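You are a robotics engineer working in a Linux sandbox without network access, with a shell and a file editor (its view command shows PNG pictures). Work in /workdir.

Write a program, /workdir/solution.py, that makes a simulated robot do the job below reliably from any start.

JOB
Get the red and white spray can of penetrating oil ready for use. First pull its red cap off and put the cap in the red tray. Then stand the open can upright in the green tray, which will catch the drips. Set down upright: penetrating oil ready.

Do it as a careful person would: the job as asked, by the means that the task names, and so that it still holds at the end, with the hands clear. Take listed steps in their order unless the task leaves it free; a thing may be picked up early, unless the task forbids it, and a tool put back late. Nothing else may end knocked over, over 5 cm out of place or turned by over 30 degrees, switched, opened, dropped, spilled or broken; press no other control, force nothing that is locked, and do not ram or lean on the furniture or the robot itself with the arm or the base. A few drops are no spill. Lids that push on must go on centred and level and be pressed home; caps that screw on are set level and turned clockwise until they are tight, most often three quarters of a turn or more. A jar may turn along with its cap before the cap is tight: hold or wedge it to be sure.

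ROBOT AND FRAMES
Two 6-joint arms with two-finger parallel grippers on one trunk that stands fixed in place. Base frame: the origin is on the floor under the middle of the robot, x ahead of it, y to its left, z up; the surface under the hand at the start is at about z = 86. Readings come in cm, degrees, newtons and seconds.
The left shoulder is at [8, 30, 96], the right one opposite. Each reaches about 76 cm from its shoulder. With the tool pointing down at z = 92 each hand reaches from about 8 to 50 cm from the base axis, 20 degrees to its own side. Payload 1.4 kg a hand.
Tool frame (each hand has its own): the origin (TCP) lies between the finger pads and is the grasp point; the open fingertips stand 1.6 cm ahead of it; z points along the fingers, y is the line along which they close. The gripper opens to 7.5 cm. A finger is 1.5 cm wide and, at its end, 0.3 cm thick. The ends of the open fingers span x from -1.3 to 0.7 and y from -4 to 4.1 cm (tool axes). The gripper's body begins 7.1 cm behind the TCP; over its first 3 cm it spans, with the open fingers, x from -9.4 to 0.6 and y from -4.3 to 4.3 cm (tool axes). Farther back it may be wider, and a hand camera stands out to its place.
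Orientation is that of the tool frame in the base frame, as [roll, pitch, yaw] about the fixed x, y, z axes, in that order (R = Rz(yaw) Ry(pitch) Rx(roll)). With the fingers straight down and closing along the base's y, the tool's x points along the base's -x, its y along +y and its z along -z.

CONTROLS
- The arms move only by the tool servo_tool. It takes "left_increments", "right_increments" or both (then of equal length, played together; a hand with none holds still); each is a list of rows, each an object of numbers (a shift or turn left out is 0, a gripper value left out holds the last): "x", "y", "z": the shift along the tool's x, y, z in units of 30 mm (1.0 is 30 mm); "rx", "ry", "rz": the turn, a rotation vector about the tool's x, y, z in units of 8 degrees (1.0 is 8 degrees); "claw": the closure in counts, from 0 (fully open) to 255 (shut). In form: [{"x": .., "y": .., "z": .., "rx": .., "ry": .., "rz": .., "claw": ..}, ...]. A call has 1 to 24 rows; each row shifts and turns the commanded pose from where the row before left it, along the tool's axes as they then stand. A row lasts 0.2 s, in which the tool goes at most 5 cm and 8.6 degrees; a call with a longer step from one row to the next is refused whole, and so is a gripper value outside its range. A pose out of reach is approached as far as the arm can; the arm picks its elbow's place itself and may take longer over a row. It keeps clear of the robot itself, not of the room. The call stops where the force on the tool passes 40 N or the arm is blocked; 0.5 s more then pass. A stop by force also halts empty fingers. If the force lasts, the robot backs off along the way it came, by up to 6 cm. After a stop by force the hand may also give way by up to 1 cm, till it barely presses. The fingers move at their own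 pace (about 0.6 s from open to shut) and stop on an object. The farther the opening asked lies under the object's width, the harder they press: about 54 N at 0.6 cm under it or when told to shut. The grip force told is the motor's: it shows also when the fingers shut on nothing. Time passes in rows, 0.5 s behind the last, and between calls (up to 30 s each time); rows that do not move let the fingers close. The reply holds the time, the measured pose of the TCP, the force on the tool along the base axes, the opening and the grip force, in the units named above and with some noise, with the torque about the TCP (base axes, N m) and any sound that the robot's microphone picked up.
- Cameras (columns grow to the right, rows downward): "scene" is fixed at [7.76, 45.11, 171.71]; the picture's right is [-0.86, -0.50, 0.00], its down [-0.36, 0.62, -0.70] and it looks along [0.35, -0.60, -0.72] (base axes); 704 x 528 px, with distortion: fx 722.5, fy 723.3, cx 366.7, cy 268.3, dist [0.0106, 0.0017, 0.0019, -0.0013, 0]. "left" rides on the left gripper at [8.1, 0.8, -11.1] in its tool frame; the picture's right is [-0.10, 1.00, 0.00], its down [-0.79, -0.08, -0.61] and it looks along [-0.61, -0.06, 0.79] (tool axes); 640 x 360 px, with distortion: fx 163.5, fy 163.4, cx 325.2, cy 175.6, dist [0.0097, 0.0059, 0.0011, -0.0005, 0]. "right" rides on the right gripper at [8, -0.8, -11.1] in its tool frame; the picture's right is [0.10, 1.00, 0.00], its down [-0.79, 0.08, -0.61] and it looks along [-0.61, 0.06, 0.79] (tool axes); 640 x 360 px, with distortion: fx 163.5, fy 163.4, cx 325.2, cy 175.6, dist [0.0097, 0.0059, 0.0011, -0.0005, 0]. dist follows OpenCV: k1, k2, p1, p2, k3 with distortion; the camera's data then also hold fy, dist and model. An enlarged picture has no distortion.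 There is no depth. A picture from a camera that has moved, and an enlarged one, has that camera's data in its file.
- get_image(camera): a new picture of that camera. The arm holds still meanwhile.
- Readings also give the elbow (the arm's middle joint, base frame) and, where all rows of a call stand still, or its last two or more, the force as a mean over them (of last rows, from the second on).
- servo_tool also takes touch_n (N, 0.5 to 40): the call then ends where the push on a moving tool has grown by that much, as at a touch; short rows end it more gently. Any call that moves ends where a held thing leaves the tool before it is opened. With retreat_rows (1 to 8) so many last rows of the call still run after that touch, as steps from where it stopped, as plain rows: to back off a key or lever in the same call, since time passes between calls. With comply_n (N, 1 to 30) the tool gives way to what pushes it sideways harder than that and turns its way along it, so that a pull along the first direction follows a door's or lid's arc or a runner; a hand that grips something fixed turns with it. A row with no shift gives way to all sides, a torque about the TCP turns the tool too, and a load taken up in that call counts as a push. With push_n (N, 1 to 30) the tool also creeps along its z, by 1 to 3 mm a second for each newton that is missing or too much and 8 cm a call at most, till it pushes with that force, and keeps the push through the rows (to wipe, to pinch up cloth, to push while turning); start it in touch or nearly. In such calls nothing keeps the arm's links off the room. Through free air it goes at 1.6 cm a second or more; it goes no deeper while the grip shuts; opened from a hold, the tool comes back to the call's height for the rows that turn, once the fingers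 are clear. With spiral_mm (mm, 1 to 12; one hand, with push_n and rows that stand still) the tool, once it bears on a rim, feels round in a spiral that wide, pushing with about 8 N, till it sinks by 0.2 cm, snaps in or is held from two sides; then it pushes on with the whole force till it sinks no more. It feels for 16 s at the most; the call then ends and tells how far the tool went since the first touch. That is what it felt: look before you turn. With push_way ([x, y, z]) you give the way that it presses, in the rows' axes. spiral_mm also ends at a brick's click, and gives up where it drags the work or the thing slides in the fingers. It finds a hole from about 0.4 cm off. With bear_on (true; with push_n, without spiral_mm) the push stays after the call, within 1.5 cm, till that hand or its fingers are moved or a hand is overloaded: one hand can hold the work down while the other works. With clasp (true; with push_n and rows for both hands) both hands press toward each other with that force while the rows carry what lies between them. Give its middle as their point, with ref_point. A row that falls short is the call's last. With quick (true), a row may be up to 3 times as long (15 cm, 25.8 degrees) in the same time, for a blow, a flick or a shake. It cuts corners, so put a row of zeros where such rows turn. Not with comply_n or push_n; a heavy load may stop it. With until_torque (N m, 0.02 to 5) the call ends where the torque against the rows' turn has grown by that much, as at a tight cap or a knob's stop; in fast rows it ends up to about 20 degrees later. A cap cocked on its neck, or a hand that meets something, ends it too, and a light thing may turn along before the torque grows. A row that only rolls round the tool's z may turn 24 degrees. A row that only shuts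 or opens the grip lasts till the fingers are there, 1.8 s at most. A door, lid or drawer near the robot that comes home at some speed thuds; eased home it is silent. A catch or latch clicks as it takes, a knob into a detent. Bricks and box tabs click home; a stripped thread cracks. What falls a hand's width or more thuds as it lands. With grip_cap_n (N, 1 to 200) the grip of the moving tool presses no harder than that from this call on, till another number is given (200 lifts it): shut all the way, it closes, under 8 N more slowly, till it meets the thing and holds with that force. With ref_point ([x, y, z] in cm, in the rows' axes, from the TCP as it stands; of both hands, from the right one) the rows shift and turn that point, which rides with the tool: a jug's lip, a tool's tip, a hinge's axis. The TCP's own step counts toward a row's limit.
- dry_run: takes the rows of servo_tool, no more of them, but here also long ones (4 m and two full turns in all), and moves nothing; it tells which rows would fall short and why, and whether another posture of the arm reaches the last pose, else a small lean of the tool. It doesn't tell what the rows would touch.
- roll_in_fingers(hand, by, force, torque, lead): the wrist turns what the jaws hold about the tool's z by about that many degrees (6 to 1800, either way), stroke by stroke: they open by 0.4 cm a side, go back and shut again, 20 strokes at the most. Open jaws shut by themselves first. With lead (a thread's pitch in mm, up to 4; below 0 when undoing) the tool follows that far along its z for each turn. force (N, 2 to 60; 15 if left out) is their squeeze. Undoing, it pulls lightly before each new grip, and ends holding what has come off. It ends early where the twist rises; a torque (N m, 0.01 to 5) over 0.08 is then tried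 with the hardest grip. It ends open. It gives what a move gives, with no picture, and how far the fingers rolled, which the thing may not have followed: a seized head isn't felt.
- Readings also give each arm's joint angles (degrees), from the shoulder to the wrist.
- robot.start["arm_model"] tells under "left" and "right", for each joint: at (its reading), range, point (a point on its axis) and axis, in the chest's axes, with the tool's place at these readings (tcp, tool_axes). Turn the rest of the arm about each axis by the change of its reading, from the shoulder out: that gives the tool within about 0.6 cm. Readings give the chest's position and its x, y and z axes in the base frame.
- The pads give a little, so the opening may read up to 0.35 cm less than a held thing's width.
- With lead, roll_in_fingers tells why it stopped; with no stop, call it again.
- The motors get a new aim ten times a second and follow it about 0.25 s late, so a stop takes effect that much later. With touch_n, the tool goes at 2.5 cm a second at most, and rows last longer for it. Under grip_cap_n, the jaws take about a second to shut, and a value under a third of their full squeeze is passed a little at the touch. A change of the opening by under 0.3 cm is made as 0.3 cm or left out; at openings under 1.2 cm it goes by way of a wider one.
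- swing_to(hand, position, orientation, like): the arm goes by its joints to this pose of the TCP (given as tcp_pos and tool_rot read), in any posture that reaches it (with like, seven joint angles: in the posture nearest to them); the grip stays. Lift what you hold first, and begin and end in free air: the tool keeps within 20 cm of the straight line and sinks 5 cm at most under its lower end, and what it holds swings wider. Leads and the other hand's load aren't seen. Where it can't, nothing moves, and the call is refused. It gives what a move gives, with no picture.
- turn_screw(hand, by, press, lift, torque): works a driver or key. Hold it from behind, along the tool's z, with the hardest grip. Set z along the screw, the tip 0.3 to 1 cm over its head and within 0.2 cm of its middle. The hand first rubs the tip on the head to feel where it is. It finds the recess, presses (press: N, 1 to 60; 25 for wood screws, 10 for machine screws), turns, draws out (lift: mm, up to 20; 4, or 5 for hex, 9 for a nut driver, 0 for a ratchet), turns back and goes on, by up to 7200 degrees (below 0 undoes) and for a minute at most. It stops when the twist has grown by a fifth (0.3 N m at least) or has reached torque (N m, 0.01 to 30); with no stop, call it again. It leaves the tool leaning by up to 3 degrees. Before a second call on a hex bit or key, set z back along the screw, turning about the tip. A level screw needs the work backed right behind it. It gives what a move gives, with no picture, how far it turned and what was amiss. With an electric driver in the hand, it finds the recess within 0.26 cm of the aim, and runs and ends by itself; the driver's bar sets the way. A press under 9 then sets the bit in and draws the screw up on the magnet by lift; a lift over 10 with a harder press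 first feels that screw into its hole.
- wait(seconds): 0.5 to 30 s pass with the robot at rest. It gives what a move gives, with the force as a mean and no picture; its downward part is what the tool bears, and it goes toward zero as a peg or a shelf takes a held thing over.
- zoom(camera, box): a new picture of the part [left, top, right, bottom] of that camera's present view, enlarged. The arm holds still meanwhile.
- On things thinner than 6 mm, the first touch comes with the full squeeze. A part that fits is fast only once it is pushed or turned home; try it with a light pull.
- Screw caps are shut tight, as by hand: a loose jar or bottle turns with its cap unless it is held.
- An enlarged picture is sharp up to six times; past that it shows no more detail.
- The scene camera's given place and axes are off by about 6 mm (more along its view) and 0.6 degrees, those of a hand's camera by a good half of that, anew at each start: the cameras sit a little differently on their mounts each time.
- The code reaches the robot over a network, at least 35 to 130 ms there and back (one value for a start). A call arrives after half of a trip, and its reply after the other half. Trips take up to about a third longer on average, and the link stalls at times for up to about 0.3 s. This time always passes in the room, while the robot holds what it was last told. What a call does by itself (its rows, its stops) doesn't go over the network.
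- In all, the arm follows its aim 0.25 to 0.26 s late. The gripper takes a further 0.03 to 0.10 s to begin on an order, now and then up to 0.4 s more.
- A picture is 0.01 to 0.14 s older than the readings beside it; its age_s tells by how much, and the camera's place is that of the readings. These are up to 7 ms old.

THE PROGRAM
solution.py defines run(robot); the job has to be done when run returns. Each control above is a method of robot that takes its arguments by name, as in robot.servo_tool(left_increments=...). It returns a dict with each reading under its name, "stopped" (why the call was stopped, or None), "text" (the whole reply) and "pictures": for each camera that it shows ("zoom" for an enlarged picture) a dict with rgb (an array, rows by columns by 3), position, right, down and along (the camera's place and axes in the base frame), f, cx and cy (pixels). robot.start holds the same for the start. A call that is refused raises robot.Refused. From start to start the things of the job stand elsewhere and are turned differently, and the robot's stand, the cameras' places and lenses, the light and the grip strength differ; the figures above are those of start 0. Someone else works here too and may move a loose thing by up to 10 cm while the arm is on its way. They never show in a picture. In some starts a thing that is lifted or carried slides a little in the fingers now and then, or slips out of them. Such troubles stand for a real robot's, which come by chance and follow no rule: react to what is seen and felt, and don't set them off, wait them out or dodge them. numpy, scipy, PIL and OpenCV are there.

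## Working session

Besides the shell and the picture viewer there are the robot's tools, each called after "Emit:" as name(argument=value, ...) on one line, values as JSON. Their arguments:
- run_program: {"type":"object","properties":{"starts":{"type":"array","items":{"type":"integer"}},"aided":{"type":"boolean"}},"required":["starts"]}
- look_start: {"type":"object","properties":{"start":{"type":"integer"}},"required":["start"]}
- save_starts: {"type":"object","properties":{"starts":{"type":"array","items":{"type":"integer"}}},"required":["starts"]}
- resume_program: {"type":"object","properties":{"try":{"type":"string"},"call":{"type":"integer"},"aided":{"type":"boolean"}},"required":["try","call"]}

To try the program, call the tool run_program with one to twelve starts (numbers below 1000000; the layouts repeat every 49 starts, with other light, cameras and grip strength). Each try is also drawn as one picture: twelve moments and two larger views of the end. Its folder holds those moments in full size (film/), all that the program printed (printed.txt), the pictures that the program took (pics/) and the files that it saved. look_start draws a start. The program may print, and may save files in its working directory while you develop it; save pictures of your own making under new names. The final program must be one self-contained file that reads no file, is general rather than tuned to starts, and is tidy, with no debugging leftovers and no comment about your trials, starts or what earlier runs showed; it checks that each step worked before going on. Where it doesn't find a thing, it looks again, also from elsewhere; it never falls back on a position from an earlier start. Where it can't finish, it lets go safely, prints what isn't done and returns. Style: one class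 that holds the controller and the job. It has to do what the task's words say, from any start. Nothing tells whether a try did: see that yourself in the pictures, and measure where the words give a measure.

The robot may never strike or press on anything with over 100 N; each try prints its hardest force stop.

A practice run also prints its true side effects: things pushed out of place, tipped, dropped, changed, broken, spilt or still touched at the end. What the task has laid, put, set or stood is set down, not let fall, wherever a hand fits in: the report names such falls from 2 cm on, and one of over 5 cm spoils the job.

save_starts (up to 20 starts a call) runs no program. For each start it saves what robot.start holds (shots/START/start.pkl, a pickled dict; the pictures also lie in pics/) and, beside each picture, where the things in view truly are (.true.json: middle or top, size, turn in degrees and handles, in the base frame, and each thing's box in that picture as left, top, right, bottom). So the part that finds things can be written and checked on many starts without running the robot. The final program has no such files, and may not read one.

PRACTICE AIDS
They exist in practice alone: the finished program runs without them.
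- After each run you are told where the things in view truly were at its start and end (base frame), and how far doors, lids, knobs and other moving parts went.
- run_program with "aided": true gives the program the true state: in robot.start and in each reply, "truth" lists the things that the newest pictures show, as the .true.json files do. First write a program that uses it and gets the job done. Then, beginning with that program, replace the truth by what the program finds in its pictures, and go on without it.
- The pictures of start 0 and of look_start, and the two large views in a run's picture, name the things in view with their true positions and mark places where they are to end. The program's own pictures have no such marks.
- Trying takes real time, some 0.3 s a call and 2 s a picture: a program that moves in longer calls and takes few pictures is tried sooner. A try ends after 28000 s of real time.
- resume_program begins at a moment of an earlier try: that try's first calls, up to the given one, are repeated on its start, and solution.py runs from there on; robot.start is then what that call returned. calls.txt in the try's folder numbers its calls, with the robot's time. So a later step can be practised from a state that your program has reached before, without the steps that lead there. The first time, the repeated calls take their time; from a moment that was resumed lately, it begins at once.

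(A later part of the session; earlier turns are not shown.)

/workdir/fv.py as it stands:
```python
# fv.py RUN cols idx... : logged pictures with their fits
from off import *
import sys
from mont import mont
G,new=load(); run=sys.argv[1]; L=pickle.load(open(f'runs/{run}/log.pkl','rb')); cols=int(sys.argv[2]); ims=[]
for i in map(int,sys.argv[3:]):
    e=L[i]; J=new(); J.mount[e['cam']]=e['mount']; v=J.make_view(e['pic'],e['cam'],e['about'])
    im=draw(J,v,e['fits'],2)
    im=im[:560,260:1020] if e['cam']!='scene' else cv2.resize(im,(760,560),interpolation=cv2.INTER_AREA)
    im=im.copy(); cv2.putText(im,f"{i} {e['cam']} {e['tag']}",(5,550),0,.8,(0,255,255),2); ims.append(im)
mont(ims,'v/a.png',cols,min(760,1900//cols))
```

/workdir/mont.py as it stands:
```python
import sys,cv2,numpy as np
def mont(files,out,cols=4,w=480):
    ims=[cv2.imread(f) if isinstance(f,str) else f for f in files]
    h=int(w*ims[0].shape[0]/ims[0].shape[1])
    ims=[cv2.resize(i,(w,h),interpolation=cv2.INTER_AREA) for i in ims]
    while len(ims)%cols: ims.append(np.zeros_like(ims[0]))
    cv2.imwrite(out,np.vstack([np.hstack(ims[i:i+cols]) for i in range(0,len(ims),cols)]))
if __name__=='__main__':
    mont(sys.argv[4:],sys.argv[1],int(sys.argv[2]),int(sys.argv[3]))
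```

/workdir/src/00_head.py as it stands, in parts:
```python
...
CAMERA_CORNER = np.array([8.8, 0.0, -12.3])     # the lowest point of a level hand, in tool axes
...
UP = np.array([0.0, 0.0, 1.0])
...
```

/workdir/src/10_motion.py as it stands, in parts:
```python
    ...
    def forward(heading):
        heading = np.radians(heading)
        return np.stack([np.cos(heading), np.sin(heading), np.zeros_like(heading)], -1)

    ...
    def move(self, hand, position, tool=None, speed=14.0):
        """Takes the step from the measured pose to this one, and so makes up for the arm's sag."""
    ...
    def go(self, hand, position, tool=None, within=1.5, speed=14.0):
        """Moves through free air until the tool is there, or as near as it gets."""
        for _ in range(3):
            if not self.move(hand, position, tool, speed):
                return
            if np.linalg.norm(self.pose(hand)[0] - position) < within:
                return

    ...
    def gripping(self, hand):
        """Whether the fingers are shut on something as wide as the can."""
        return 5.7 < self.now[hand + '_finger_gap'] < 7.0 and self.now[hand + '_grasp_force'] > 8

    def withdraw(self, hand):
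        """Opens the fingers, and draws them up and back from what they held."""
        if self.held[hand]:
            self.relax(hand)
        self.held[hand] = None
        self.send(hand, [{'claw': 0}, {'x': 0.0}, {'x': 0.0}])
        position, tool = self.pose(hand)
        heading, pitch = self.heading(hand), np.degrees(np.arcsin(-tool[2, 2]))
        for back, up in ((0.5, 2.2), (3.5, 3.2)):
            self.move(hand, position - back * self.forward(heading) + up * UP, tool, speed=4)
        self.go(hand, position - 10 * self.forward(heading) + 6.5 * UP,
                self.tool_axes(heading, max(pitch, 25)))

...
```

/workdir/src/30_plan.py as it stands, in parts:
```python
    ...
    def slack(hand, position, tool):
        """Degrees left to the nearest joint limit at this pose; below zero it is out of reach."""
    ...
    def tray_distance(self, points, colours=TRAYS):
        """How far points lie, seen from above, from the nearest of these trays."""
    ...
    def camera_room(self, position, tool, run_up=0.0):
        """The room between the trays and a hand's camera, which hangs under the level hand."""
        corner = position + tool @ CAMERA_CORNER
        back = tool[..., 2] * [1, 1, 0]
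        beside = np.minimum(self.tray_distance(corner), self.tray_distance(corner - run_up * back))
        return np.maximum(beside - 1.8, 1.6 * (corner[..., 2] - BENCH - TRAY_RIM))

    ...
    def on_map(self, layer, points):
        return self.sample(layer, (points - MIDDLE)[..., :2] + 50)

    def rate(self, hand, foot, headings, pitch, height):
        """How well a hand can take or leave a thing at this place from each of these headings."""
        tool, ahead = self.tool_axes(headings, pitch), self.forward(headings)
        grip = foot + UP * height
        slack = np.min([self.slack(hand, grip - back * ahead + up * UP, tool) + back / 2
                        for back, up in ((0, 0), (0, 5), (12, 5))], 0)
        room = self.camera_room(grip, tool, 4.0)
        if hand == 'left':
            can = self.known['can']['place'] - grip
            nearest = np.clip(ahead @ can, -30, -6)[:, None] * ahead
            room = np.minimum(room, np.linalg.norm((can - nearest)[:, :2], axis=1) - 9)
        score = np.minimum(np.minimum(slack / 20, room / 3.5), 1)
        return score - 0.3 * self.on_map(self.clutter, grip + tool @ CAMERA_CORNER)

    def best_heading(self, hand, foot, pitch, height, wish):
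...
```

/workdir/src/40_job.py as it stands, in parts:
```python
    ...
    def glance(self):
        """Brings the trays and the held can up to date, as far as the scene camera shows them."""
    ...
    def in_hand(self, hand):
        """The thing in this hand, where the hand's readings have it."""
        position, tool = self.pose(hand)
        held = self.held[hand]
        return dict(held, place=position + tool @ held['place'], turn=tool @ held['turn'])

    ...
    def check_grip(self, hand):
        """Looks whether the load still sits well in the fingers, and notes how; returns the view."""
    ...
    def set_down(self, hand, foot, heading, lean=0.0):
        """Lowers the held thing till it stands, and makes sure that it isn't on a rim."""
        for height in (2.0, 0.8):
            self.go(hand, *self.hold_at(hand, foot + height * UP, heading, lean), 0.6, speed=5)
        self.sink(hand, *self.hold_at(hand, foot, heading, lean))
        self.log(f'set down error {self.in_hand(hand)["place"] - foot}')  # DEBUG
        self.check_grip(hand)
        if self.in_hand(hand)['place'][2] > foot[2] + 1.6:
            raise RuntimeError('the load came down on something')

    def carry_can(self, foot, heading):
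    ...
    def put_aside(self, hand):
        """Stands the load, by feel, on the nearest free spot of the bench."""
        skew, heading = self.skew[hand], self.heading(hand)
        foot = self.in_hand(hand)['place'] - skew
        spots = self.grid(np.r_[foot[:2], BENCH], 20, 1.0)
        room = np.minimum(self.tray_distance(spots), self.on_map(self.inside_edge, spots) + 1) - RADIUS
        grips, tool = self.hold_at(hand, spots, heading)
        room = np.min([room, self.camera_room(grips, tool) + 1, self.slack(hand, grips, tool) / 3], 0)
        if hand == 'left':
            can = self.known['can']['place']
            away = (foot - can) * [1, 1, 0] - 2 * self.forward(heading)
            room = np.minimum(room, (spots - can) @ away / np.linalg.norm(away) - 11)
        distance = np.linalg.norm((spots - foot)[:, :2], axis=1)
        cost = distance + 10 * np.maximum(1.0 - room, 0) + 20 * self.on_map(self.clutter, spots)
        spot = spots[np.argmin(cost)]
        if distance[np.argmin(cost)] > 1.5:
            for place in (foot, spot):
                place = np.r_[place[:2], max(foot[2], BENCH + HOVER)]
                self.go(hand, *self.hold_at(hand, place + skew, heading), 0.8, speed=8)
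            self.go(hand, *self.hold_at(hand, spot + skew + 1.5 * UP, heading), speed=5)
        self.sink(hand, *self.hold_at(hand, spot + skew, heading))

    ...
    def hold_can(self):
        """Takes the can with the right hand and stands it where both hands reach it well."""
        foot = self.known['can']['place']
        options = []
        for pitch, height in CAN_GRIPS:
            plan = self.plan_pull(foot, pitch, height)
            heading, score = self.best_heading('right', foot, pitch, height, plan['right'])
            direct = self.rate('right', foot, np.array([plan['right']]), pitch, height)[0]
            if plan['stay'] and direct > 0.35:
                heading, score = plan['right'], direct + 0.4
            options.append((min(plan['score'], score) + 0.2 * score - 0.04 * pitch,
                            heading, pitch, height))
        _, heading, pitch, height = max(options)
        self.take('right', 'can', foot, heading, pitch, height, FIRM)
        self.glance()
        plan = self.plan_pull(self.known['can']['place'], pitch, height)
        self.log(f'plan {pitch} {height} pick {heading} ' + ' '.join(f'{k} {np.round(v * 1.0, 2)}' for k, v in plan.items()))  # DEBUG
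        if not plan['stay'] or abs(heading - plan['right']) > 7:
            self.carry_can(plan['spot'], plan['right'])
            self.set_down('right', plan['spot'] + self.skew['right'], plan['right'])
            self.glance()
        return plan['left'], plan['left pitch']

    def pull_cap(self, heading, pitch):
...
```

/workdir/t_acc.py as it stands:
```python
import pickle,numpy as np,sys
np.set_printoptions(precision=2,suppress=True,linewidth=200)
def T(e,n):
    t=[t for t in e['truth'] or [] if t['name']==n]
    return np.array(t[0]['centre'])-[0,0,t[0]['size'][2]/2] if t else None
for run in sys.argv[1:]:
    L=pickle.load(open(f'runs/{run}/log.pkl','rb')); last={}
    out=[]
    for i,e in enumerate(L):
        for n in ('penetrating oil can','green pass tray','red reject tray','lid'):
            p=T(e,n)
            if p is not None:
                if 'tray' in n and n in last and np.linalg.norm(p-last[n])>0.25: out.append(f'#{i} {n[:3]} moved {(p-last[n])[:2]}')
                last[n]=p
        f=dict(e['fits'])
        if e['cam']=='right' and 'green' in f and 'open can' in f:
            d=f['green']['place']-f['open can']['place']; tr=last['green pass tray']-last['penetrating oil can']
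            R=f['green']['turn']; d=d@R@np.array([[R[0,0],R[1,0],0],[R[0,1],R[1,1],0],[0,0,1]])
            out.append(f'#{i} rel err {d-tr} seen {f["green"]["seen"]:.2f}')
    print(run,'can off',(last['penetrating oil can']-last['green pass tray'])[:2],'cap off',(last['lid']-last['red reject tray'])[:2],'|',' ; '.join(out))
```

```bash
cd /workdir && cut -c1-230 runs/015_start22/log.txt | sed -n '151,175p'; echo ......; grep -n "SETBACK" runs/015_start22/log.txt; n=$(grep -n "not where it was" runs/015_start22/log.txt | head -1 | cut -d: -f1); cut -c1-230 runs/015_start22/log.txt | sed -n "$((n-22)),$((n+12))p"
```

```text
 126.5 put right 1.00 at 60.0
 128.0 c106 r [ 59.37 -16.29 100.93] h59 p8 r-0 e[-0.23 -0.14  0.48] L[ 0.83 -0.07  1.7 ] F[-4.  0. -4.] gap 6.5 g57  
 128.0   #33 right open can [ 59.74 -15.81  92.46] up [-0.3  0.2] seen 0.59 score None err [-0.36 -0.21  1.06] tilt 3
 128.0 grip right: red 1.00 moved [0.06 0.02 0.01]
 128.0   #34 scene red [72.47 21.16 86.  ] up [ 0. -0.] seen 0.78 score 0.99 err [-0.43 -0.44  0.  ]
 128.0   #34 scene green [ 58.91 -16.19  86.  ] up [ 0. -0.] seen 0.71 score 0.78 err [-1.09 -0.69 -0.  ]
 128.0   #34 scene open can [ 58.77 -16.35  91.18] up [0. 0.] seen 0.49 score 0.92 err [-1.33 -0.75 -0.22] tilt 3
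 129.7 c109 r [ 59.8  -16.23  99.15] h60 p8 r-1 e[ 0.21 -0.12  1.  ] L[0.62 0.05 0.7 ] F[-4. -0. -0.] gap 6.5 g57  
 130.9 c110 r [ 59.65 -16.1   98.24] h60 p9 r-1 e[0.06 0.01 0.09] L[0.55 0.04 0.61] F[ 0.  0. -1.] gap 6.5 g57  
 132.1 c111 r [ 59.59 -16.08  96.98] h60 p9 r0 e[0.   0.03 0.03] L[0.55 0.01 0.58] F[ 1. -0. -1.] gap 6.5 g57  
 133.8 c112 r [ 59.32 -16.01  95.84] h60 p8 r-0 L[ 0.27 -0.1  -0.86] F[-0. -1.  3.] gap 6.5 g56  
 135.0 c113 r [ 59.5  -15.94  95.69] h60 p7 r-2 L[ 0.09 -0.17 -1.85] F[-0. -1.  2.] gap 6.5 g56  
 136.2 c114 r [ 59.43 -15.88  95.81] h60 p6 r-2 L[ 0.07 -0.06 -0.12] F[ 3. -1. -1.] gap 6.5 g56  
 136.2 set down error [ 0.26  0.41 -0.31]
 136.2   #35 right open can [ 60.07 -15.37  87.36] up [-3.7 -1.6] seen 0.12 score None err [-0.23  0.03  0.96] tilt 1
 136.2 grip right: none
 136.2 SETBACK the load has slid in the right hand
 137.7 c116 r [ 59.06 -15.86  97.88] h59 p11 r4 e[-0.79 -0.16 -2.66] L[0.86 0.1  2.54] F[ 0. -1. -5.] gap 6.5 g57  
 138.9 c117 r [ 60.1  -15.75 100.29] h60 p9 r0 e[ 0.25 -0.05 -0.25] L[0.61 0.16 2.8 ] F[ 6. -0. -4.] gap 6.5 g56  
 141.1 c118 r [ 68.85 -19.34 102.34] h60 p7 r-2 e[-0.    0.36  1.8 ] L[ 0.61 -0.2   1.  ] F[ 1.  0. -3.] gap 6.5 g57  
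 142.4 c119 r [ 68.84 -19.62 100.42] h60 p8 r0 e[-0.01  0.08 -0.12] L[ 0.62 -0.27  1.13] F[-16.   2.  -5.] gap 6.5 g57  
 143.9 c120 r [ 68.86 -19.76  97.9 ] h60 p9 r-0 e[ 0.01 -0.06  0.56] L[ 0.61 -0.21  0.57] F[ 1.  2. -1.] gap 6.5 g57  
 145.7 c121 r [ 68.45 -19.55  95.71] h60 p9 r1 L[ 0.4  -0.15  0.19] F[ 6. -1. -1.] gap 6.5 g57  
 147.3 c122 r [ 68.54 -19.48  95.42] h60 p8 r-1 L[ 0.31 -0.22 -1.71] F[-7. -0.  3.] gap 6.5 g57  
 148.5 c123 r [ 68.47 -19.37  95.51] h60 p7 r-1 L[ 0.07 -0.11 -0.09] F[ 4.  0. -1.] gap 6.5 g57  
......
167: 136.2 SETBACK the load has slid in the right hand
234: 189.8 SETBACK the load has slid in the right hand
305: 249.8 SETBACK the load has slid in the right hand
372: 305.0 SETBACK the load has slid in the right hand
439: 360.1 SETBACK the load has slid in the right hand
512: 418.0 SETBACK the load has slid in the right hand
580: 473.8 SETBACK the load has slid in the right hand
607: 505.4 SETBACK the open can is not where it was
622: 517.5 SETBACK the open can is not where it was
637: 529.7 SETBACK the open can is not where it was
 481.4 c404 r [61.25 -5.53 97.51] h39 p8 r-1 e[-0.01  0.05  0.3 ] L[0.31 0.08 3.07] F[-2. -1. -0.] gap 6.5 g57  
 484.0 c405 r [61.34 -5.53 95.36] h39 p8 r-1 L[-0.08 -0.05  0.15] F[-2. -1.  1.] gap 6.5 g57  
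 485.6 c406 r [61.8  -5.31 95.25] h39 p6 r-2 L[-0.54 -0.27 -1.89] F[-1. -1.  5.] gap 6.5 g57  
 486.8 c407 r [61.89 -5.34 95.33] h39 p6 r-1 L[-0.09  0.03 -0.08] F[-5. -3.  1.] gap 6.5 g57  
 488.1 c408 r [61.97 -5.36 95.3 ] h38 p6 r-1 L[-0.08  0.02  0.03] F[-4. -4.  1.] gap 6.5 g57  
 490.7 c409 r [62.06 -5.53 95.36] h38 p6 r-1 F[-1. -1. -0.] gap 7.49 g0  
 492.1 c410 r [61.71 -5.51 96.18] h38 p7 r-0 e[ 0.04  0.33 -1.38] F[ 6.  3. -3.] gap 7.49 g0  
 494.1 c411 r [59.38 -7.33 98.73] h38 p6 r-1 e[0.07 0.36 0.17] F[ 3.  2. -1.] gap 7.49 g0  
 495.6 c412 r [ 53.96 -11.81 101.51] h38 p25 r0 e[-0.24 -0.1  -0.35] F[ 0.  1. -2.] gap 7.49 g0  
 495.6 travel over
 497.0 c413 r [ 54.   -11.83 109.82] h38 p25 r0 e[ 0.04 -0.02  0.22] F[-1. -1. -2.] gap 7.49 g0  
 500.4 c414 r [ 26.15 -32.08 110.21] h-0 p44 r-0 e[ 0.15 -0.08  0.61] F[3. 3. 2.] gap 7.49 g0  
 501.8 c415 r [ 25.67 -32.01 104.06] h-0 p45 r0 e[-0.33 -0.01  0.06] F[ 1. -0.  3.] gap 7.49 g0  
 501.8   #122 scene open can [61.47 -5.93 86.  ] up [0. 0.] seen 0.93 score 0.98 err [-0.93 -0.43 -0.  ]
 501.8   #122 scene red [72.47 21.16 86.  ] up [ 0. -0.] seen 0.76 score 1.0 err 
 501.8   #122 scene green [ 58.4  -15.34  86.  ] up [ 0. -0.] seen 0.62 score 0.79 err [-1.   -0.54 -0.  ]
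 501.8 filled 0.40
 501.8 survey capped False stowed True stood False [9.86 0.97 0.  ]
 505.4 c417 r [47.83 -9.27 99.09] h15 p18 r-2 e[-0.14 -0.23 -0.36] F[-3. -3. -1.] gap 7.49 g0  
 505.4   #123 scene red [72.47 21.16 86.  ] up [ 0. -0.] seen 0.77 score 0.99 err [-0.43 -0.44  0.  ]
 505.4   #123 scene green [ 58.4  -15.35  86.  ] up [ 0. -0.] seen 0.64 score 0.81 err [-1.   -0.55 -0.  ]
 505.4   #124 right open can [70.7  -0.96 84.75] up [-2.6  1.4] seen 0.39 score 0.99 err [ 8.3   4.54 -1.25]
 505.4 SETBACK the open can is not where it was
 506.8 c420 r [47.84 -9.26 99.1 ] h15 p18 r-2 F[-3. -2. -0.] gap 7.49 g0  
 508.2 c421 r [ 47.53  -9.16 100.87] h15 p18 r-2 e[ 0.17  0.23 -0.43] F[ 1. -0. -2.] gap 7.49 g0  
 510.0 c422 r [ 44.78 -10.07 103.07] h15 p17 r-2 e[0.32 0.08 0.77] F[4. 1. 1.] gap 7.49 g0  
 511.4 c423 r [ 37.91 -11.97 104.87] h15 p26 r-0 e[-0.26 -0.15 -0.73] F[ 1.  0. -2.] gap 7.49 g0  
 514.0 c424 r [ 25.86 -31.85 104.09] h-0 p45 r0 e[-0.14  0.15  0.09] F[-1.  3. -4.] gap 7.49 g0  
 514.0   #125 scene open can [61.47 -5.93 86.  ] up [0. 0.] seen 0.88 score 0.98 err [-0.93 -0.43 -0.  ]
 514.0   #125 scene red [72.47 21.16 86.  ] up [ 0. -0.] seen 0.78 score 1.0 err 
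 514.0   #125 scene green [ 58.4  -15.34  86.  ] up [ 0. -0.] seen 0.63 score 0.79 err [-1.   -0.54 -0.  ]
 514.0 filled 0.40
 514.0 survey capped False stowed True stood False [9.85 0.99 0.  ]
 517.5 c426 r [47.64 -9.2  99.55] h15 p18 r-2 e[-0.33 -0.16  0.1 ] F[-3. -2. -0.] gap 7.49 g0  
 517.5   #126 scene red [72.47 21.16 86.  ] up [ 0. -0.] seen 0.76 score 0.99 err [-0.43 -0.44  0.  ]
```

```bash
cd /workdir && python fv.py 015_start22 3 35 122 124 127 130 33
```

```text
(no output)
```

View /workdir/v/a.png

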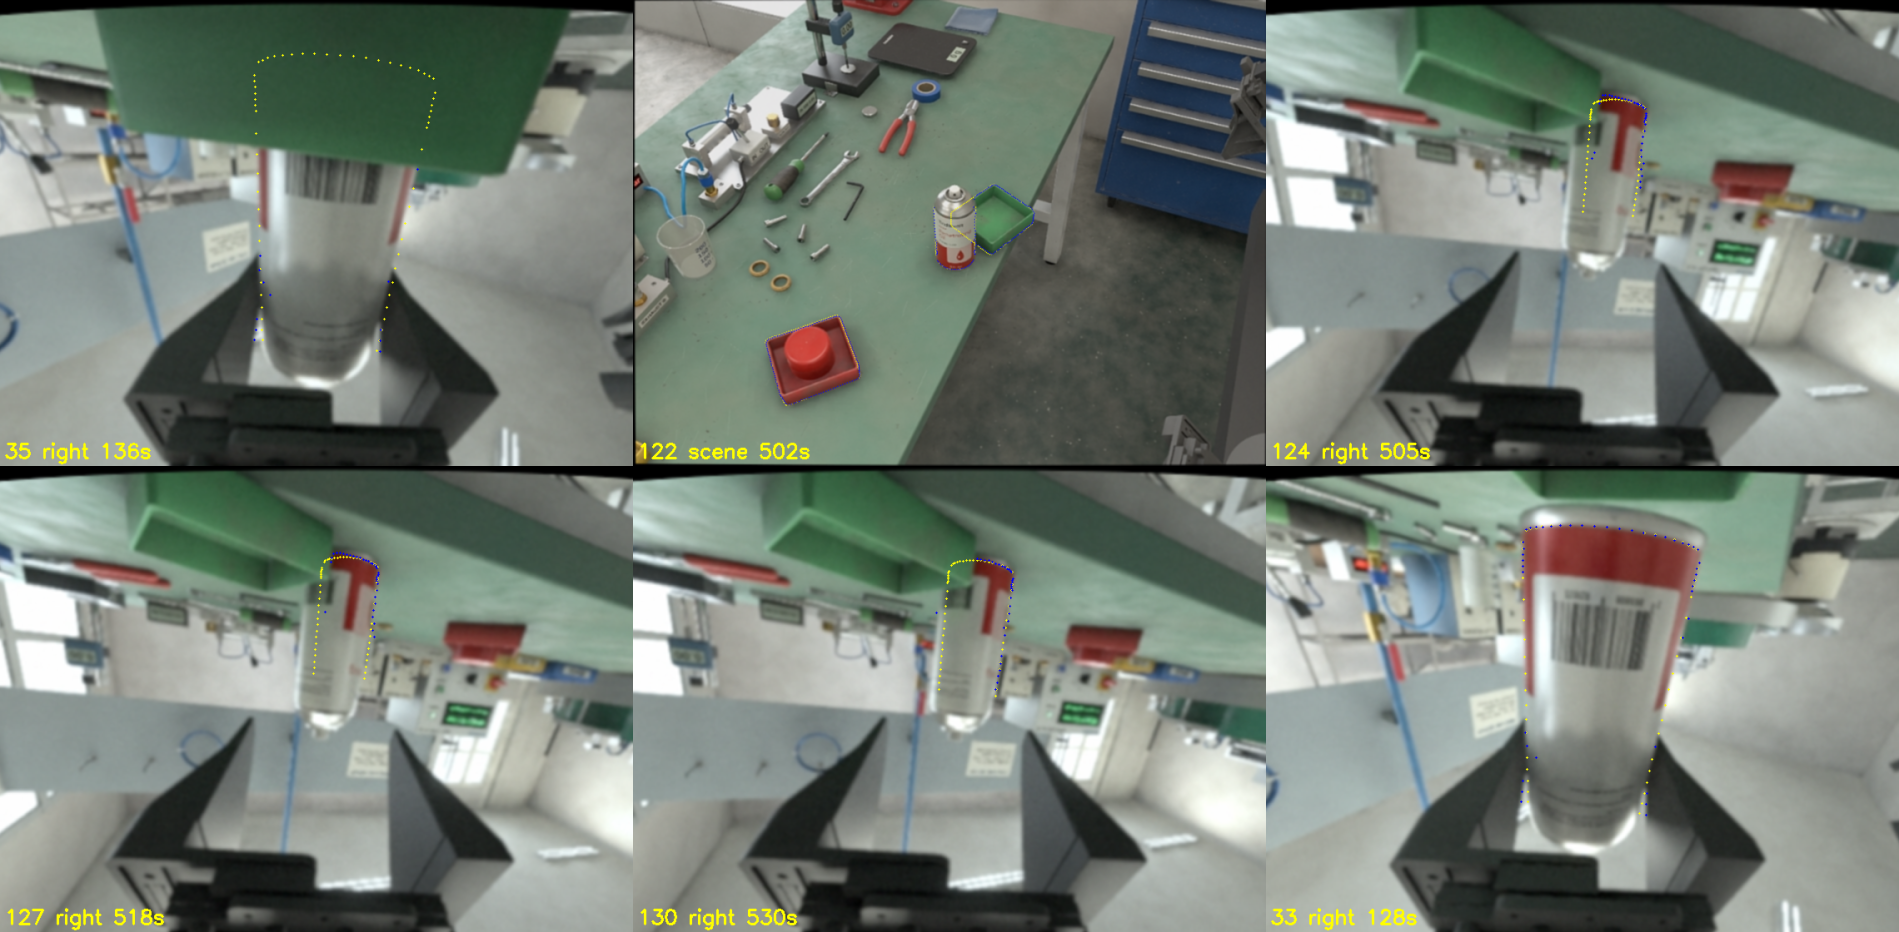

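```bash
cd /workdir && python - <<'E'
import re
p='src/40_job.py'; s=open(p).read()
s=s.replace("""        self.check_grip(hand)
        if self.in_hand(hand)['place'][2] > foot[2] + 1.6:
            raise RuntimeError('the load came down on something')
""","""        if self.in_hand(hand)['place'][2] > foot[2] + 1.6 or not self.gripping(hand):
            self.check_grip(hand)
            raise RuntimeError('the load came down on something')
""")
s=s.replace("""            self.set_down('right', plan['spot'] + self.skew['right'], plan['right'])
            self.glance()
""","""            self.set_down('right', plan['spot'] + self.skew['right'], plan['right'])
            self.check_grip('right')
            self.glance()
""")
s=s.replace("""        room = np.min([room, self.camera_room(grips, tool) + 1, self.slack(hand, grips, tool) / 3], 0)
""","""        room = np.min([room, self.camera_room(grips, tool) + 1, self.slack(hand, grips, tool) / 5], 0)
""")
s=s.replace("""        cost = distance + 10 * np.maximum(1.0 - room, 0) + 20 * self.on_map(self.clutter, spots)
""","""        cost = distance + np.interp(room, [-9, 1, 3.5], [105, 4, 0]) + 20 * self.on_map(self.clutter, spots)
""")
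open(p,'w').write(s)
p='src/30_plan.py'; s=open(p).read()
s=s.replace("""        score = np.minimum(np.minimum(slack / 20, room / 3.5), 1)
        return score - 0.3 * self.on_map(self.clutter, grip + tool @ CAMERA_CORNER)
""","""        sight = np.min([self.tray_distance(foot - back * ahead) for back in (3, 6, 9)], 0)
        score = np.minimum(np.minimum(slack / 20, room / 3.5), 1) - np.interp(sight, [1, 3], [0.6, 0])
        return score - 0.3 * self.on_map(self.clutter, grip + tool @ CAMERA_CORNER)
""")
open(p,'w').write(s)
p='src/10_motion.py'; s=open(p).read()
s=s.replace("""            self.move(hand, position - back * self.forward(heading) + up * UP, tool, speed=4)
""","""            self.go(hand, position - back * self.forward(heading) + up * UP, tool, 1.0, speed=4)
""")
open(p,'w').write(s)
E
./build.sh; cat t_plan.py off.py; python t_plan.py | cut -c1-200
```

```text
1061 solution.py
from off import *
G,new=load(); N=49 if 0 else 40
for s in range(N):
    J=new(); c=pickle.load(open(f'shots/{s}/start.pkl','rb'))['pictures']['scene']
    v=J.make_view(c,'scene',G['MIDDLE'])
    for k in('can','red','green'): J.known[k]=J.locate(v,k,G['MIDDLE'],45)
    J.map_bench(v); foot=J.known['can']['place']; opts=[]
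    for p,z in G['CAN_GRIPS']:
        plan=J.plan_pull(foot,p,z); h,sc=J.best_heading('right',foot,p,z,plan['right']); d=J.rate('right',foot,np.array([plan['right']]),p,z)[0]
        if plan['stay'] and d>.35: h,sc=plan['right'],d+.4
        opts.append((min(plan['score'],sc)+.2*sc-.04*p,h,p,z,sc,plan))
    _,h,p,z,sc,b=max(opts,key=lambda o:o[0]); J.known['can']['place']=b['spot']
    hl,sl=J.best_heading('left',J.known['red']['place'],35.,2.9,b['left']); hr,sr=J.best_heading('right',J.known['green']['place'],p,z,b['right'])
    t=np.linspace(0,1,30)[:,None]; path=b['spot']+t*(J.known['green']['place']-b['spot']); dr=np.linalg.norm(path-J.known['red']['place'],axis=1).min()
    print(f"{s:2d} g{p:.0f} pick {sc:.2f}@{h:.0f} pull {b['score']:.2f} {'stay' if b['stay'] else 'move'} {b['right']:.0f} D{b['right']-b['left']:.0f} red {sl:.2f}@{hl:.0f} green {sr:.2f}@{hr:.0f} d{dr:.0f} capped {J.redness(v,dict(place=foot,turn=np.eye(3)),[15.9]):.2f}")
H=np.arange(-180.,180,5)
for xy in((40,10),(45,0),(50,20),(55,-8),(60,10),(60,25),(68,15)):
    print(xy,[ (lambda ok:(H[ok].min(),H[ok].max()) if ok.any() else None)(J.slack('left',np.r_[xy,89.],J.tool_axes(H,p))>4) for p in (42.,55.,68.,85.)])
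import numpy as np,cv2,pickle,json
from scipy.spatial.transform import Rotation as Rot
np.set_printoptions(precision=2,suppress=True,linewidth=200)
def load(files=('00_head','10_motion','20_vision','25_calib','30_plan')):
    G={}; exec(''.join(open(f'src/{f}.py').read() for f in files),G)
    def new():
        J=G['OilCanJob'](type('R',(),{'start':{h+k:v for h in('left','right') for k,v in(('_tool_rot',[180,0,180]),('_tcp_pos',[0,0,0]))}})); J.mount={c:np.zeros(3) for c in('scene','left','right')}
        J.bench_tint={c:np.array([.21,.13,4.9]) for c in J.mount}; J.log=J.note=lambda *a:None
        return J
    return G,new
def draw(J,view,items,scale=1,crop=None):
    im=(255*(view['rgb'][...,::-1]/255.)**.8).astype('u1'); im=cv2.resize(im,None,fx=scale,fy=scale,interpolation=cv2.INTER_CUBIC); U=[]
    for kind,f in items:
        if f is None: continue
        pts,found,n,clear=J.edge_points(view,kind,f['place'],f['turn'],.4)
        uv=J.project(view,f['place']+pts@f['turn'].T)[0]; U.append(uv)
        for a,b,c in zip(uv,found,clear):
            cv2.circle(im,tuple(((a+.5)*scale-.5).round().astype(int)),1,(0,255,255),-1)
            if c>.3: cv2.circle(im,tuple(((b+.5)*scale-.5).round().astype(int)),1,(255,0,0),-1)
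    if crop and U:
        m=(np.vstack(U).min(0)+np.vstack(U).max(0))/2*scale; im=cv2.getRectSubPix(im,crop,(float(m[0]),float(m[1])))
    return im
 0 g9 pick 0.88@50 pull 0.51 move 85 D180 red 0.39@-90 green 0.25@35 d12 capped 1.00
 1 g9 pick 0.71@0 pull 0.74 move 97 D180 red 0.32@-55 green 0.20@60 d28 capped 1.00
 2 g9 pick 0.70@0 pull 0.69 move 101 D180 red 0.34@-60 green 0.26@55 d20 capped 1.00
 3 g15 pick 0.88@60 pull 0.59 stay 101 D180 red 0.37@-70 green 0.29@65 d18 capped 1.00
 4 g9 pick 0.90@65 pull 1.00 stay 97 D180 red 0.26@-65 green 0.07@45 d26 capped 1.00
 5 g9 pick 0.86@50 pull 0.71 stay 97 D180 red 0.35@-65 green -0.09@45 d23 capped 1.00
 6 g9 pick 0.79@20 pull 0.35 move 89 D180 red 0.32@-65 green 0.34@70 d23 capped 1.00
 7 g9 pick 0.78@20 pull 0.69 move 93 D180 red 0.38@-80 green 0.24@40 d13 capped 1.00
 8 g15 pick 0.91@55 pull 0.59 stay 85 D180 red 0.37@-90 green 0.26@50 d13 capped 1.00
 9 g9 pick 0.94@80 pull 0.77 move 101 D180 red 0.34@-60 green 0.23@45 d21 capped 1.00
10 g9 pick 0.91@75 pull 1.00 stay 93 D180 red 0.32@-75 green 0.13@45 d20 capped 1.00
11 g9 pick 0.83@35 pull 0.77 move 93 D180 red 0.35@-70 green 0.17@40 d23 capped 1.00
12 g9 pick 0.69@15 pull 0.63 move 117 D180 red 0.30@-65 green 0.26@70 d16 capped 1.00
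13 g9 pick 0.91@75 pull 0.76 move 105 D180 red 0.36@-60 green 0.28@65 d21 capped 1.00
14 g9 pick 0.72@5 pull 0.74 move 97 D180 red 0.36@-70 green -0.28@45 d20 capped 1.00
15 g9 pick 0.95@80 pull 0.75 move 97 D180 red 0.36@-70 green 0.21@45 d19 capped 1.00
16 g9 pick 0.82@30 pull 0.75 move 89 D180 red 0.32@-65 green 0.16@35 d18 capped 1.00
17 g9 pick 0.96@80 pull 1.00 stay 93 D180 red 0.35@-70 green 0.14@45 d23 capped 1.00
18 g9 pick 0.77@25 pull 0.73 move 101 D180 red 0.31@-60 green 0.22@40 d16 capped 1.00
19 g9 pick 0.87@60 pull 0.57 move 101 D180 red 0.34@-60 green 0.28@60 d22 capped 1.00
20 g9 pick 0.87@55 pull 0.74 move 97 D180 red 0.39@-80 green 0.27@55 d13 capped 1.00
21 g9 pick 0.88@70 pull 0.49 move 109 D180 red 0.26@-25 green 0.28@70 d21 capped 1.00
22 g9 pick 0.86@45 pull -0.27 move 93 D160 red -0.52@-15 green 0.30@60 d20 capped 1.00
23 g9 pick 0.73@10 pull 0.51 move 101 D180 red 0.34@-80 green 0.06@50 d12 capped 1.00
24 g9 pick 0.95@75 pull 0.78 stay 93 D180 red 0.38@-80 green 0.22@40 d18 capped 1.00
25 g9 pick 0.89@55 pull 0.76 move 93 D180 red 0.33@-65 green 0.19@45 d27 capped 1.00
26 g9 pick 0.76@0 pull 0.78 move 81 D180 red 0.39@-95 green -0.21@30 d13 capped 1.00
27 g9 pick 0.81@35 pull 0.55 move 97 D180 red 0.32@-75 green 0.27@55 d14 capped 1.00
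28 g9 pick 0.83@40 pull 0.75 move 97 D180 red 0.38@-75 green 0.22@45 d17 capped 1.00
29 g9 pick 0.77@15 pull 0.66 move 93 D180 red 0.35@-70 green 0.19@25 d16 capped 1.00
30 g9 pick 0.78@30 pull 0.50 move 97 D180 red 0.38@-75 green 0.23@45 d13 capped 1.00
31 g9 pick 0.86@60 pull 0.78 move 105 D180 red 0.37@-65 green 0.07@-5 d17 capped 1.00
32 g9 pick 1.29@81 pull 0.80 stay 81 D170 red 0.30@-55 green 0.34@60 d37 capped 1.00
33 g9 pick 0.96@85 pull 1.00 stay 97 D180 red 0.36@-70 green -0.54@35 d18 capped 0.48
34 g9 pick 0.95@75 pull 0.78 move 93 D180 red 0.32@-65 green 0.29@60 d14 capped 1.00
35 g9 pick 0.90@60 pull 0.78 move 93 D180 red 0.33@-65 green 0.15@45 d19 capped 1.00
36 g9 pick 0.97@75 pull 0.76 stay 85 D170 red -0.28@-10 green 0.26@55 d34 capped 1.00
37 g15 pick 1.21@97 pull 0.96 stay 97 D180 red 0.39@-85 green 0.27@65 d12 capped 1.00
38 g9 pick 0.80@35 pull 0.77 move 101 D180 red 0.36@-65 green 0.23@50 d18 capped 1.00
39 g9 pick 0.97@80 pull 0.77 stay 89 D180 red 0.35@-75 green 0.27@50 d20 capped 1.00
(40, 10) [(np.float64(-120.0), np.float64(60.0)), (np.float64(-130.0), np.float64(70.0)), (np.float64(-135.0), np.float64(75.0)), (np.float64(-145.0), np.float64(85.0))]
(45, 0) [(np.float64(-120.0), np.float64(45.0)), (np.float64(-120.0), np.float64(45.0)), (np.float64(-125.0), np.float64(50.0)), (np.float64(-150.0), np.float64(75.0))]
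(50, 20) [(np.float64(-100.0), np.float64(75.0)), (np.float64(-105.0), np.float64(80.0)), (np.float64(-120.0), np.float64(95.0)), (np.float64(-130.0), np.float64(100.0))]
(55, -8) [(np.float64(-75.0), np.float64(0.0)), None, None, None]
(60, 10) [(np.float64(-75.0), np.float64(35.0)), (np.float64(-60.0), np.float64(20.0)), None, None]
(60, 25) [(np.float64(-75.0), np.float64(65.0)), (np.float64(-65.0), np.float64(55.0)), (np.float64(-25.0), np.float64(15.0)), None]
(68, 15) [(np.float64(-40.0), np.float64(15.0)), None, None, None]
```

Emit:
run_program(starts=[22], aided=true)

```text
start 22: the program ran to its end; ended at 159 s after 128 calls; force stops 0; side effects: none; picture: runs/016_start22/film.png
truly, at the start (base frame, cm): penetrating oil can middle [64.6, 8.6, 94.1], turned -163.0 degrees; reject tray top [72.6, 21.7, 86.4], turned 47.0 degrees; good tray top [60.0, -15.5, 86.4], turned 72.0 degrees; green pass tray middle [60.0, -15.5, 87.5], turned 72.0 degrees; red reject tray middle [72.6, 21.7, 87.5], turned 47.0 degrees; lid middle [64.6, 8.6, 101.3], turned -163.0 degrees; pliers middle [85.3, -33.2, 86.8], turned -80.0 degrees
truly, at the end (base frame, cm): penetrating oil can middle [60.4, -15.4, 94.5], turned -147.0 degrees; reject tray top [73.0, 21.6, 86.4], turned 47.0 degrees; good tray top [60.6, -15.3, 86.4], turned 72.0 degrees; green pass tray middle [60.6, -15.3, 87.5], turned 72.0 degrees
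Penetrating oil ready.
```

```bash
cd /workdir && python t_acc.py 016_start22; grep -n "put left" runs/016_start22/log.txt; n=$(grep -n "put left" runs/016_start22/log.txt | head -1 | cut -d: -f1); cut -c1-200 runs/016_start22/log.txt | sed -n "$n,\$p"
```

```text
016_start22 can off [-0.2 -0.1] cap off [ 0.5 -0.1] | #26 red moved [ 0.4 -0.1] ; #34 gre moved [0.6 0.2]
105:  89.5 put left -0.21 at -10.0
  89.5 put left -0.21 at -10.0
  92.9 c77 l [66.08 22.52 95.2 ] h-11 p33 r2 e[-0.81  0.47  0.62] L[0.28 0.02 0.25] F[3. 0. 0.] gap 6.5 g32  
  92.9   #24 left cap [66.59 22.48 92.34] up [ 3.7 -2.2] seen 0.94 score None err [ 0.29 -0.32  0.04] tilt 3
  92.9 grip left: red 0.99 moved [ 0.16 -0.07 -0.06]
  92.9   #24 left red [73.61 21.41 85.85] up [-0.1 -0.8] seen 0.95 score 1.0 err [ 1.01 -0.29 -0.15]
  95.4 c79 l [73.49 21.45 93.81] h-10 p31 r1 e[0.26 0.02 0.19] L[ 0.02 -0.    0.05] F[-9.  1. -2.] gap 6.5 g33  
  95.4   #25 left cap [73.98 21.36 90.93] up [ 3.2 -0.4] seen 0.99 score None err [ 0.28 -0.34  0.03] tilt 2
  95.4 grip left: red 1.00 moved [ 0.09 -0.05 -0.09]
  95.4   #25 left red [73.06 21.26 85.98] up [-0.1 -0.7] seen 0.84 score None err [ 0.46 -0.44 -0.02]
  97.1 c81 l [72.47 21.41 89.65] h-10 p34 r1 e[-0.2   0.12 -1.8 ] L[ 0.22 -0.12  1.86] F[ 7. -2. -1.] gap 6.5 g33  
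  98.3 c82 l [72.71 21.24 91.37] h-10 p32 r1 e[ 0.04 -0.05 -0.08] L[ 0.18 -0.08  1.94] F[ 7. -1. -1.] gap 6.5 g32  
  99.5 c83 l [72.65 21.25 90.54] h-10 p32 r1 e[-0.02 -0.04  0.29] L[ 0.21 -0.04  1.65] F[ 8.  0. -0.] gap 6.5 g33  
 101.7 c84 l [72.72 21.25 89.32] h-10 p32 r1 L[-0.05  0.04 -0.78] F[-2.  1.  2.] gap 6.5 g32  
 103.0 c85 l [73.24 21.2  89.18] h-10 p30 r1 L[-0.57  0.09 -1.86] F[0. 1. 4.] gap 6.5 g32  
 104.2 c86 l [73.29 21.19 89.27] h-10 p30 r1 L[-0.05  0.01 -0.09] F[-4.  1.  1.] gap 6.5 g32  
 104.2 set down error [ 0.73 -0.1  -0.16]
 105.4 c87 l [73.29 21.17 89.29] h-10 p30 r1 L[ 0.    0.02 -0.02] F[-4.  1.  1.] gap 6.5 g32  
 107.2 c88 l [73.31 21.28 89.32] h-10 p30 r1 F[0. 0. 0.] gap 7.49 g0  
 108.6 c89 l [72.75 21.25 89.79] h-10 p31 r1 e[-0.07 -0.11 -1.73] F[ 5. -0. -1.] gap 7.49 g0  
 110.0 c90 l [72.73 21.35 91.48] h-9 p30 r1 e[-0.09 -0.01 -0.04] F[ 6. -1. -1.] gap 7.49 g0  
 111.6 c91 l [69.83 21.79 92.69] h-9 p30 r1 e[-0.03 -0.07  0.17] F[ 6. -0.  0.] gap 7.49 g0  
 113.0 c92 l [63.59 22.79 96.04] h-10 p29 r1 e[ 0.14 -0.15  0.22] F[ 4. -1.  1.] gap 7.49 g0  
 116.8 c93 l [ 25.76  32.02 103.86] h0 p45 r-1 e[-0.24  0.02 -0.14] F[-0.  0. -2.] gap 7.49 g0  
 116.8   #26 scene red [72.53 21.15 86.  ] up [ 0. -0.] seen 0.76 score 0.99 err [-0.47 -0.45  0.  ]
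 116.8   #26 scene green [ 58.95 -16.07  86.  ] up [-0. -0.] seen 0.36 score 0.55 err [-1.05 -0.57 -0.  ]
 116.8   #26 scene open can [58.54  7.49 85.78] up [-0. -0.] seen 0.80 score 0.94 err [-0.66 -0.51 -0.22]
 116.8 filled 0.39
 116.8 put right 0.30 at 60.0
 118.3 c95 r [58.82  7.48 96.29] h94 p10 r3 e[-0.25 -0.17 -3.95] L[0.34 0.11 3.48] F[-3. -1. -3.] gap 6.5 g57  ['right hand out of reach, approached as far as the arm can: row 4 (row 4: the arm is str
 119.3 c96 r [58.88  7.38 96.75] h94 p10 r3 e[-0.19 -0.27 -3.49] L[0.47 0.35 6.23] F[-9. -4. -4.] gap 6.5 g57  ['right hand out of reach, approached as far as the arm can: row 2 (row 2: the arm is str
 120.4 c97 r [59.01  7.6  98.65] h94 p10 r1 e[-0.06 -0.05 -1.59] L[0.34 0.27 4.84] F[-1. -1. -5.] gap 6.5 g57  ['right hand out of reach, approached as far as the arm can: row 2 (row 2: the arm is str
 120.4   #27 right open can [58.86  8.42 90.31] up [1.1 1.2] seen 0.59 score None err [-0.24  0.72  1.51] tilt 5
 120.4 grip right: red 1.00 moved [ 0.45 -0.05 -0.08]
 122.5 c99 r [58.68 -0.49 99.41] h84 p8 r1 e[-0.26  0.24 -0.89] L[ 0.46 -0.17  3.1 ] F[ 7.  2. -3.] gap 6.5 g57  
 123.7 c100 r [ 58.92  -0.76 100.02] h83 p8 r-0 e[-0.02 -0.03 -0.28] L[ 0.48 -0.14  3.38] F[ 5.  1. -4.] gap 6.5 g56  
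 123.7   #28 right open can [59.2   0.16 91.76] up [-0.6 -0.1] seen 0.47 score None err [-0.2   0.06  1.26] tilt 2
 123.7 grip right: red 1.00 moved [-0.07 -0.06  0.06]
 125.6 c102 r [ 58.9   -8.5  100.81] h71 p8 r-1 e[0.04 0.02 0.51] L[ 0.44 -0.16  2.87] F[ 6. -0. -3.] gap 6.5 g57  
 125.6   #29 right open can [59.38 -7.52 92.49] up [-0.5  0.2] seen 0.56 score None err [-0.12  0.18  1.09] tilt 2
 125.6 grip right: red 1.00 moved [0.08 0.01 0.  ]
 127.5 c104 r [ 58.75 -16.29 100.37] h60 p8 r-0 e[-0.04 -0.02  0.07] L[ 0.48 -0.13  2.8 ] F[ 6.  0. -2.] gap 6.5 g57  
 127.5   #30 right open can [ 59.14 -15.7   92.12] up [-0.3 -0.4] seen 0.62 score None err [-0.36 -0.1   1.12] tilt 2
 127.5 grip right: red 1.00 moved [-0.33  0.07  0.07]
 127.5   #31 scene red [72.53 21.16 86.  ] up [ 0. -0.] seen 0.77 score 0.99 err [-0.47 -0.44 -0.  ]
 127.5   #31 scene green [ 58.9  -16.19  86.  ] up [ 0. -0.] seen 0.78 score 0.71 err [-1.1  -0.69 -0.  ]
 127.5   #31 scene open can [ 58.19 -16.24  90.77] up [0. 0.] seen 0.51 score 0.94 err [-1.31 -0.64 -0.23] tilt 2
 127.5 put right 0.40 at 60.0
 129.0 c107 r [ 58.97 -16.27 100.66] h60 p8 r-0 e[-0.49 -0.03  0.36] L[ 0.97 -0.11  2.44] F[-3.  0. -4.] gap 6.5 g57  
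 129.0   #32 right open can [ 59.39 -15.66  92.42] up [-0.6 -0.7] seen 0.58 score None err [-0.31 -0.06  1.02] tilt 2
 129.0 grip right: red 1.00 moved [-0.34  0.07  0.08]
 129.0   #33 scene red [72.53 21.16 86.  ] up [ 0. -0.] seen 0.77 score 0.99 err [-0.47 -0.44 -0.  ]
 129.0   #33 scene green [ 58.9  -16.19  86.  ] up [ 0. -0.] seen 0.76 score 0.74 err [-1.1  -0.69 -0.  ]
 129.0   #33 scene open can [ 58.51 -16.28  91.07] up [0. 0.] seen 0.58 score 0.95 err [-1.19 -0.68 -0.33] tilt 2
 130.7 c110 r [ 59.67 -16.22  99.22] h60 p7 r-2 e[ 0.26 -0.06  1.22] L[ 0.7  -0.04  1.22] F[-0. -1. -0.] gap 6.5 g57  
 131.9 c111 r [ 59.43 -16.18  98.08] h60 p8 r-0 e[ 0.02 -0.02  0.08] L[ 0.68 -0.02  1.14] F[ 0. -0. -1.] gap 6.5 g57  
 133.1 c112 r [ 59.36 -16.13  96.6 ] h60 p8 r-0 e[-0.05  0.03 -0.2 ] L[ 0.73 -0.05  1.34] F[ 1. -1. -0.] gap 6.5 g57  
 135.0 c113 r [ 59.22 -16.09  95.52] h60 p7 r-1 L[ 0.19 -0.07 -0.92] F[-0.  0.  2.] gap 6.5 g57  
 136.2 c114 r [ 59.45 -16.07  95.47] h60 p7 r-2 L[-0.04 -0.09 -1.95] F[-2. -0.  5.] gap 6.5 g57  
 137.4 c115 r [ 59.43 -15.99  95.6 ] h60 p6 r-2 L[ 0.02 -0.08 -0.13] F[ 2. -0.  1.] gap 6.5 g57  
 137.4 set down error [ 0.41  0.21 -0.36]
 138.6 c116 r [ 59.37 -15.98  95.61] h60 p6 r-3 L[ 0.06 -0.01 -0.01] F[ 2. -1. -0.] gap 6.5 g57  
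 139.9 c117 r [ 59.37 -15.98  95.61] h60 p6 r-3 F[ 4. -0. -1.] gap 7.49 g0  
 141.3 c118 r [ 58.97 -16.22  97.13] h60 p6 r-2 e[-0.15  0.19 -0.68] F[ 2.  2. -3.] gap 7.49 g0  
 143.1 c119 r [ 57.77 -18.97  99.07] h60 p6 r-3 e[0.14 0.05 0.26] F[ 5.  0. -1.] gap 7.49 g0  
 144.7 c120 r [ 54.13 -24.41 102.22] h61 p25 r0 e[-0.26  0.24  0.11] F[-1.  0. -1.] gap 7.49 g0  
 148.0 c121 r [ 26.19 -32.19 104.19] h-0 p44 r-0 e[ 0.19 -0.19  0.19] F[ 0. -2.  1.] gap 7.49 g0  
 148.0   #34 scene open can [ 59.41 -16.22  86.  ] up [0. 0.] seen 0.79 score 0.88 err [-0.99 -0.82 -0.4 ]
 148.0   #34 scene red [72.53 21.16 86.  ] up [ 0. -0.] seen 0.79 score 0.99 err 
 148.0   #34 scene green [ 59.55 -16.06  86.  ] up [0. 0.] seen 0.78 score 0.5 err [-1.05 -0.76  0.  ]
 150.8 c123 r [ 28.89 -24.08 106.77] h34 p50 r0 e[-0.11 -0.08 -0.23] F[-1. -0. -3.] gap 7.49 g0  
 153.1 c125 r [ 26.03 -31.85 104.29] h1 p45 r0 e[0.03 0.15 0.29] F[1. 1. 3.] gap 7.49 g0  
 153.1   #35 right green [ 61.76 -14.02  87.14] up [ 0.1 -0.6] seen 0.59 score 0.5 err [1.16 1.28 1.14]
 156.3 c126 l [ 28.96  24.19 106.92] h-34 p50 r-0 e[-0.04  0.19 -0.08] F[-2.  1. -2.] gap 7.49 g0  
 158.8 c128 l [ 26.01  31.83 104.39] h-1 p45 r-0 e[ 0.01 -0.17  0.39] F[ 0. -1.  2.] gap 7.49 g0  
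 158.8   #36 left green [ 67.21 -26.96  79.86] up [ 0.6 -1.3] seen 0.41 score 0.51 err [  6.61 -11.66  -6.14]
 158.8 filled 0.39
 158.8 survey capped False stowed True stood True [-0.19  0.07 -0.  ]
```

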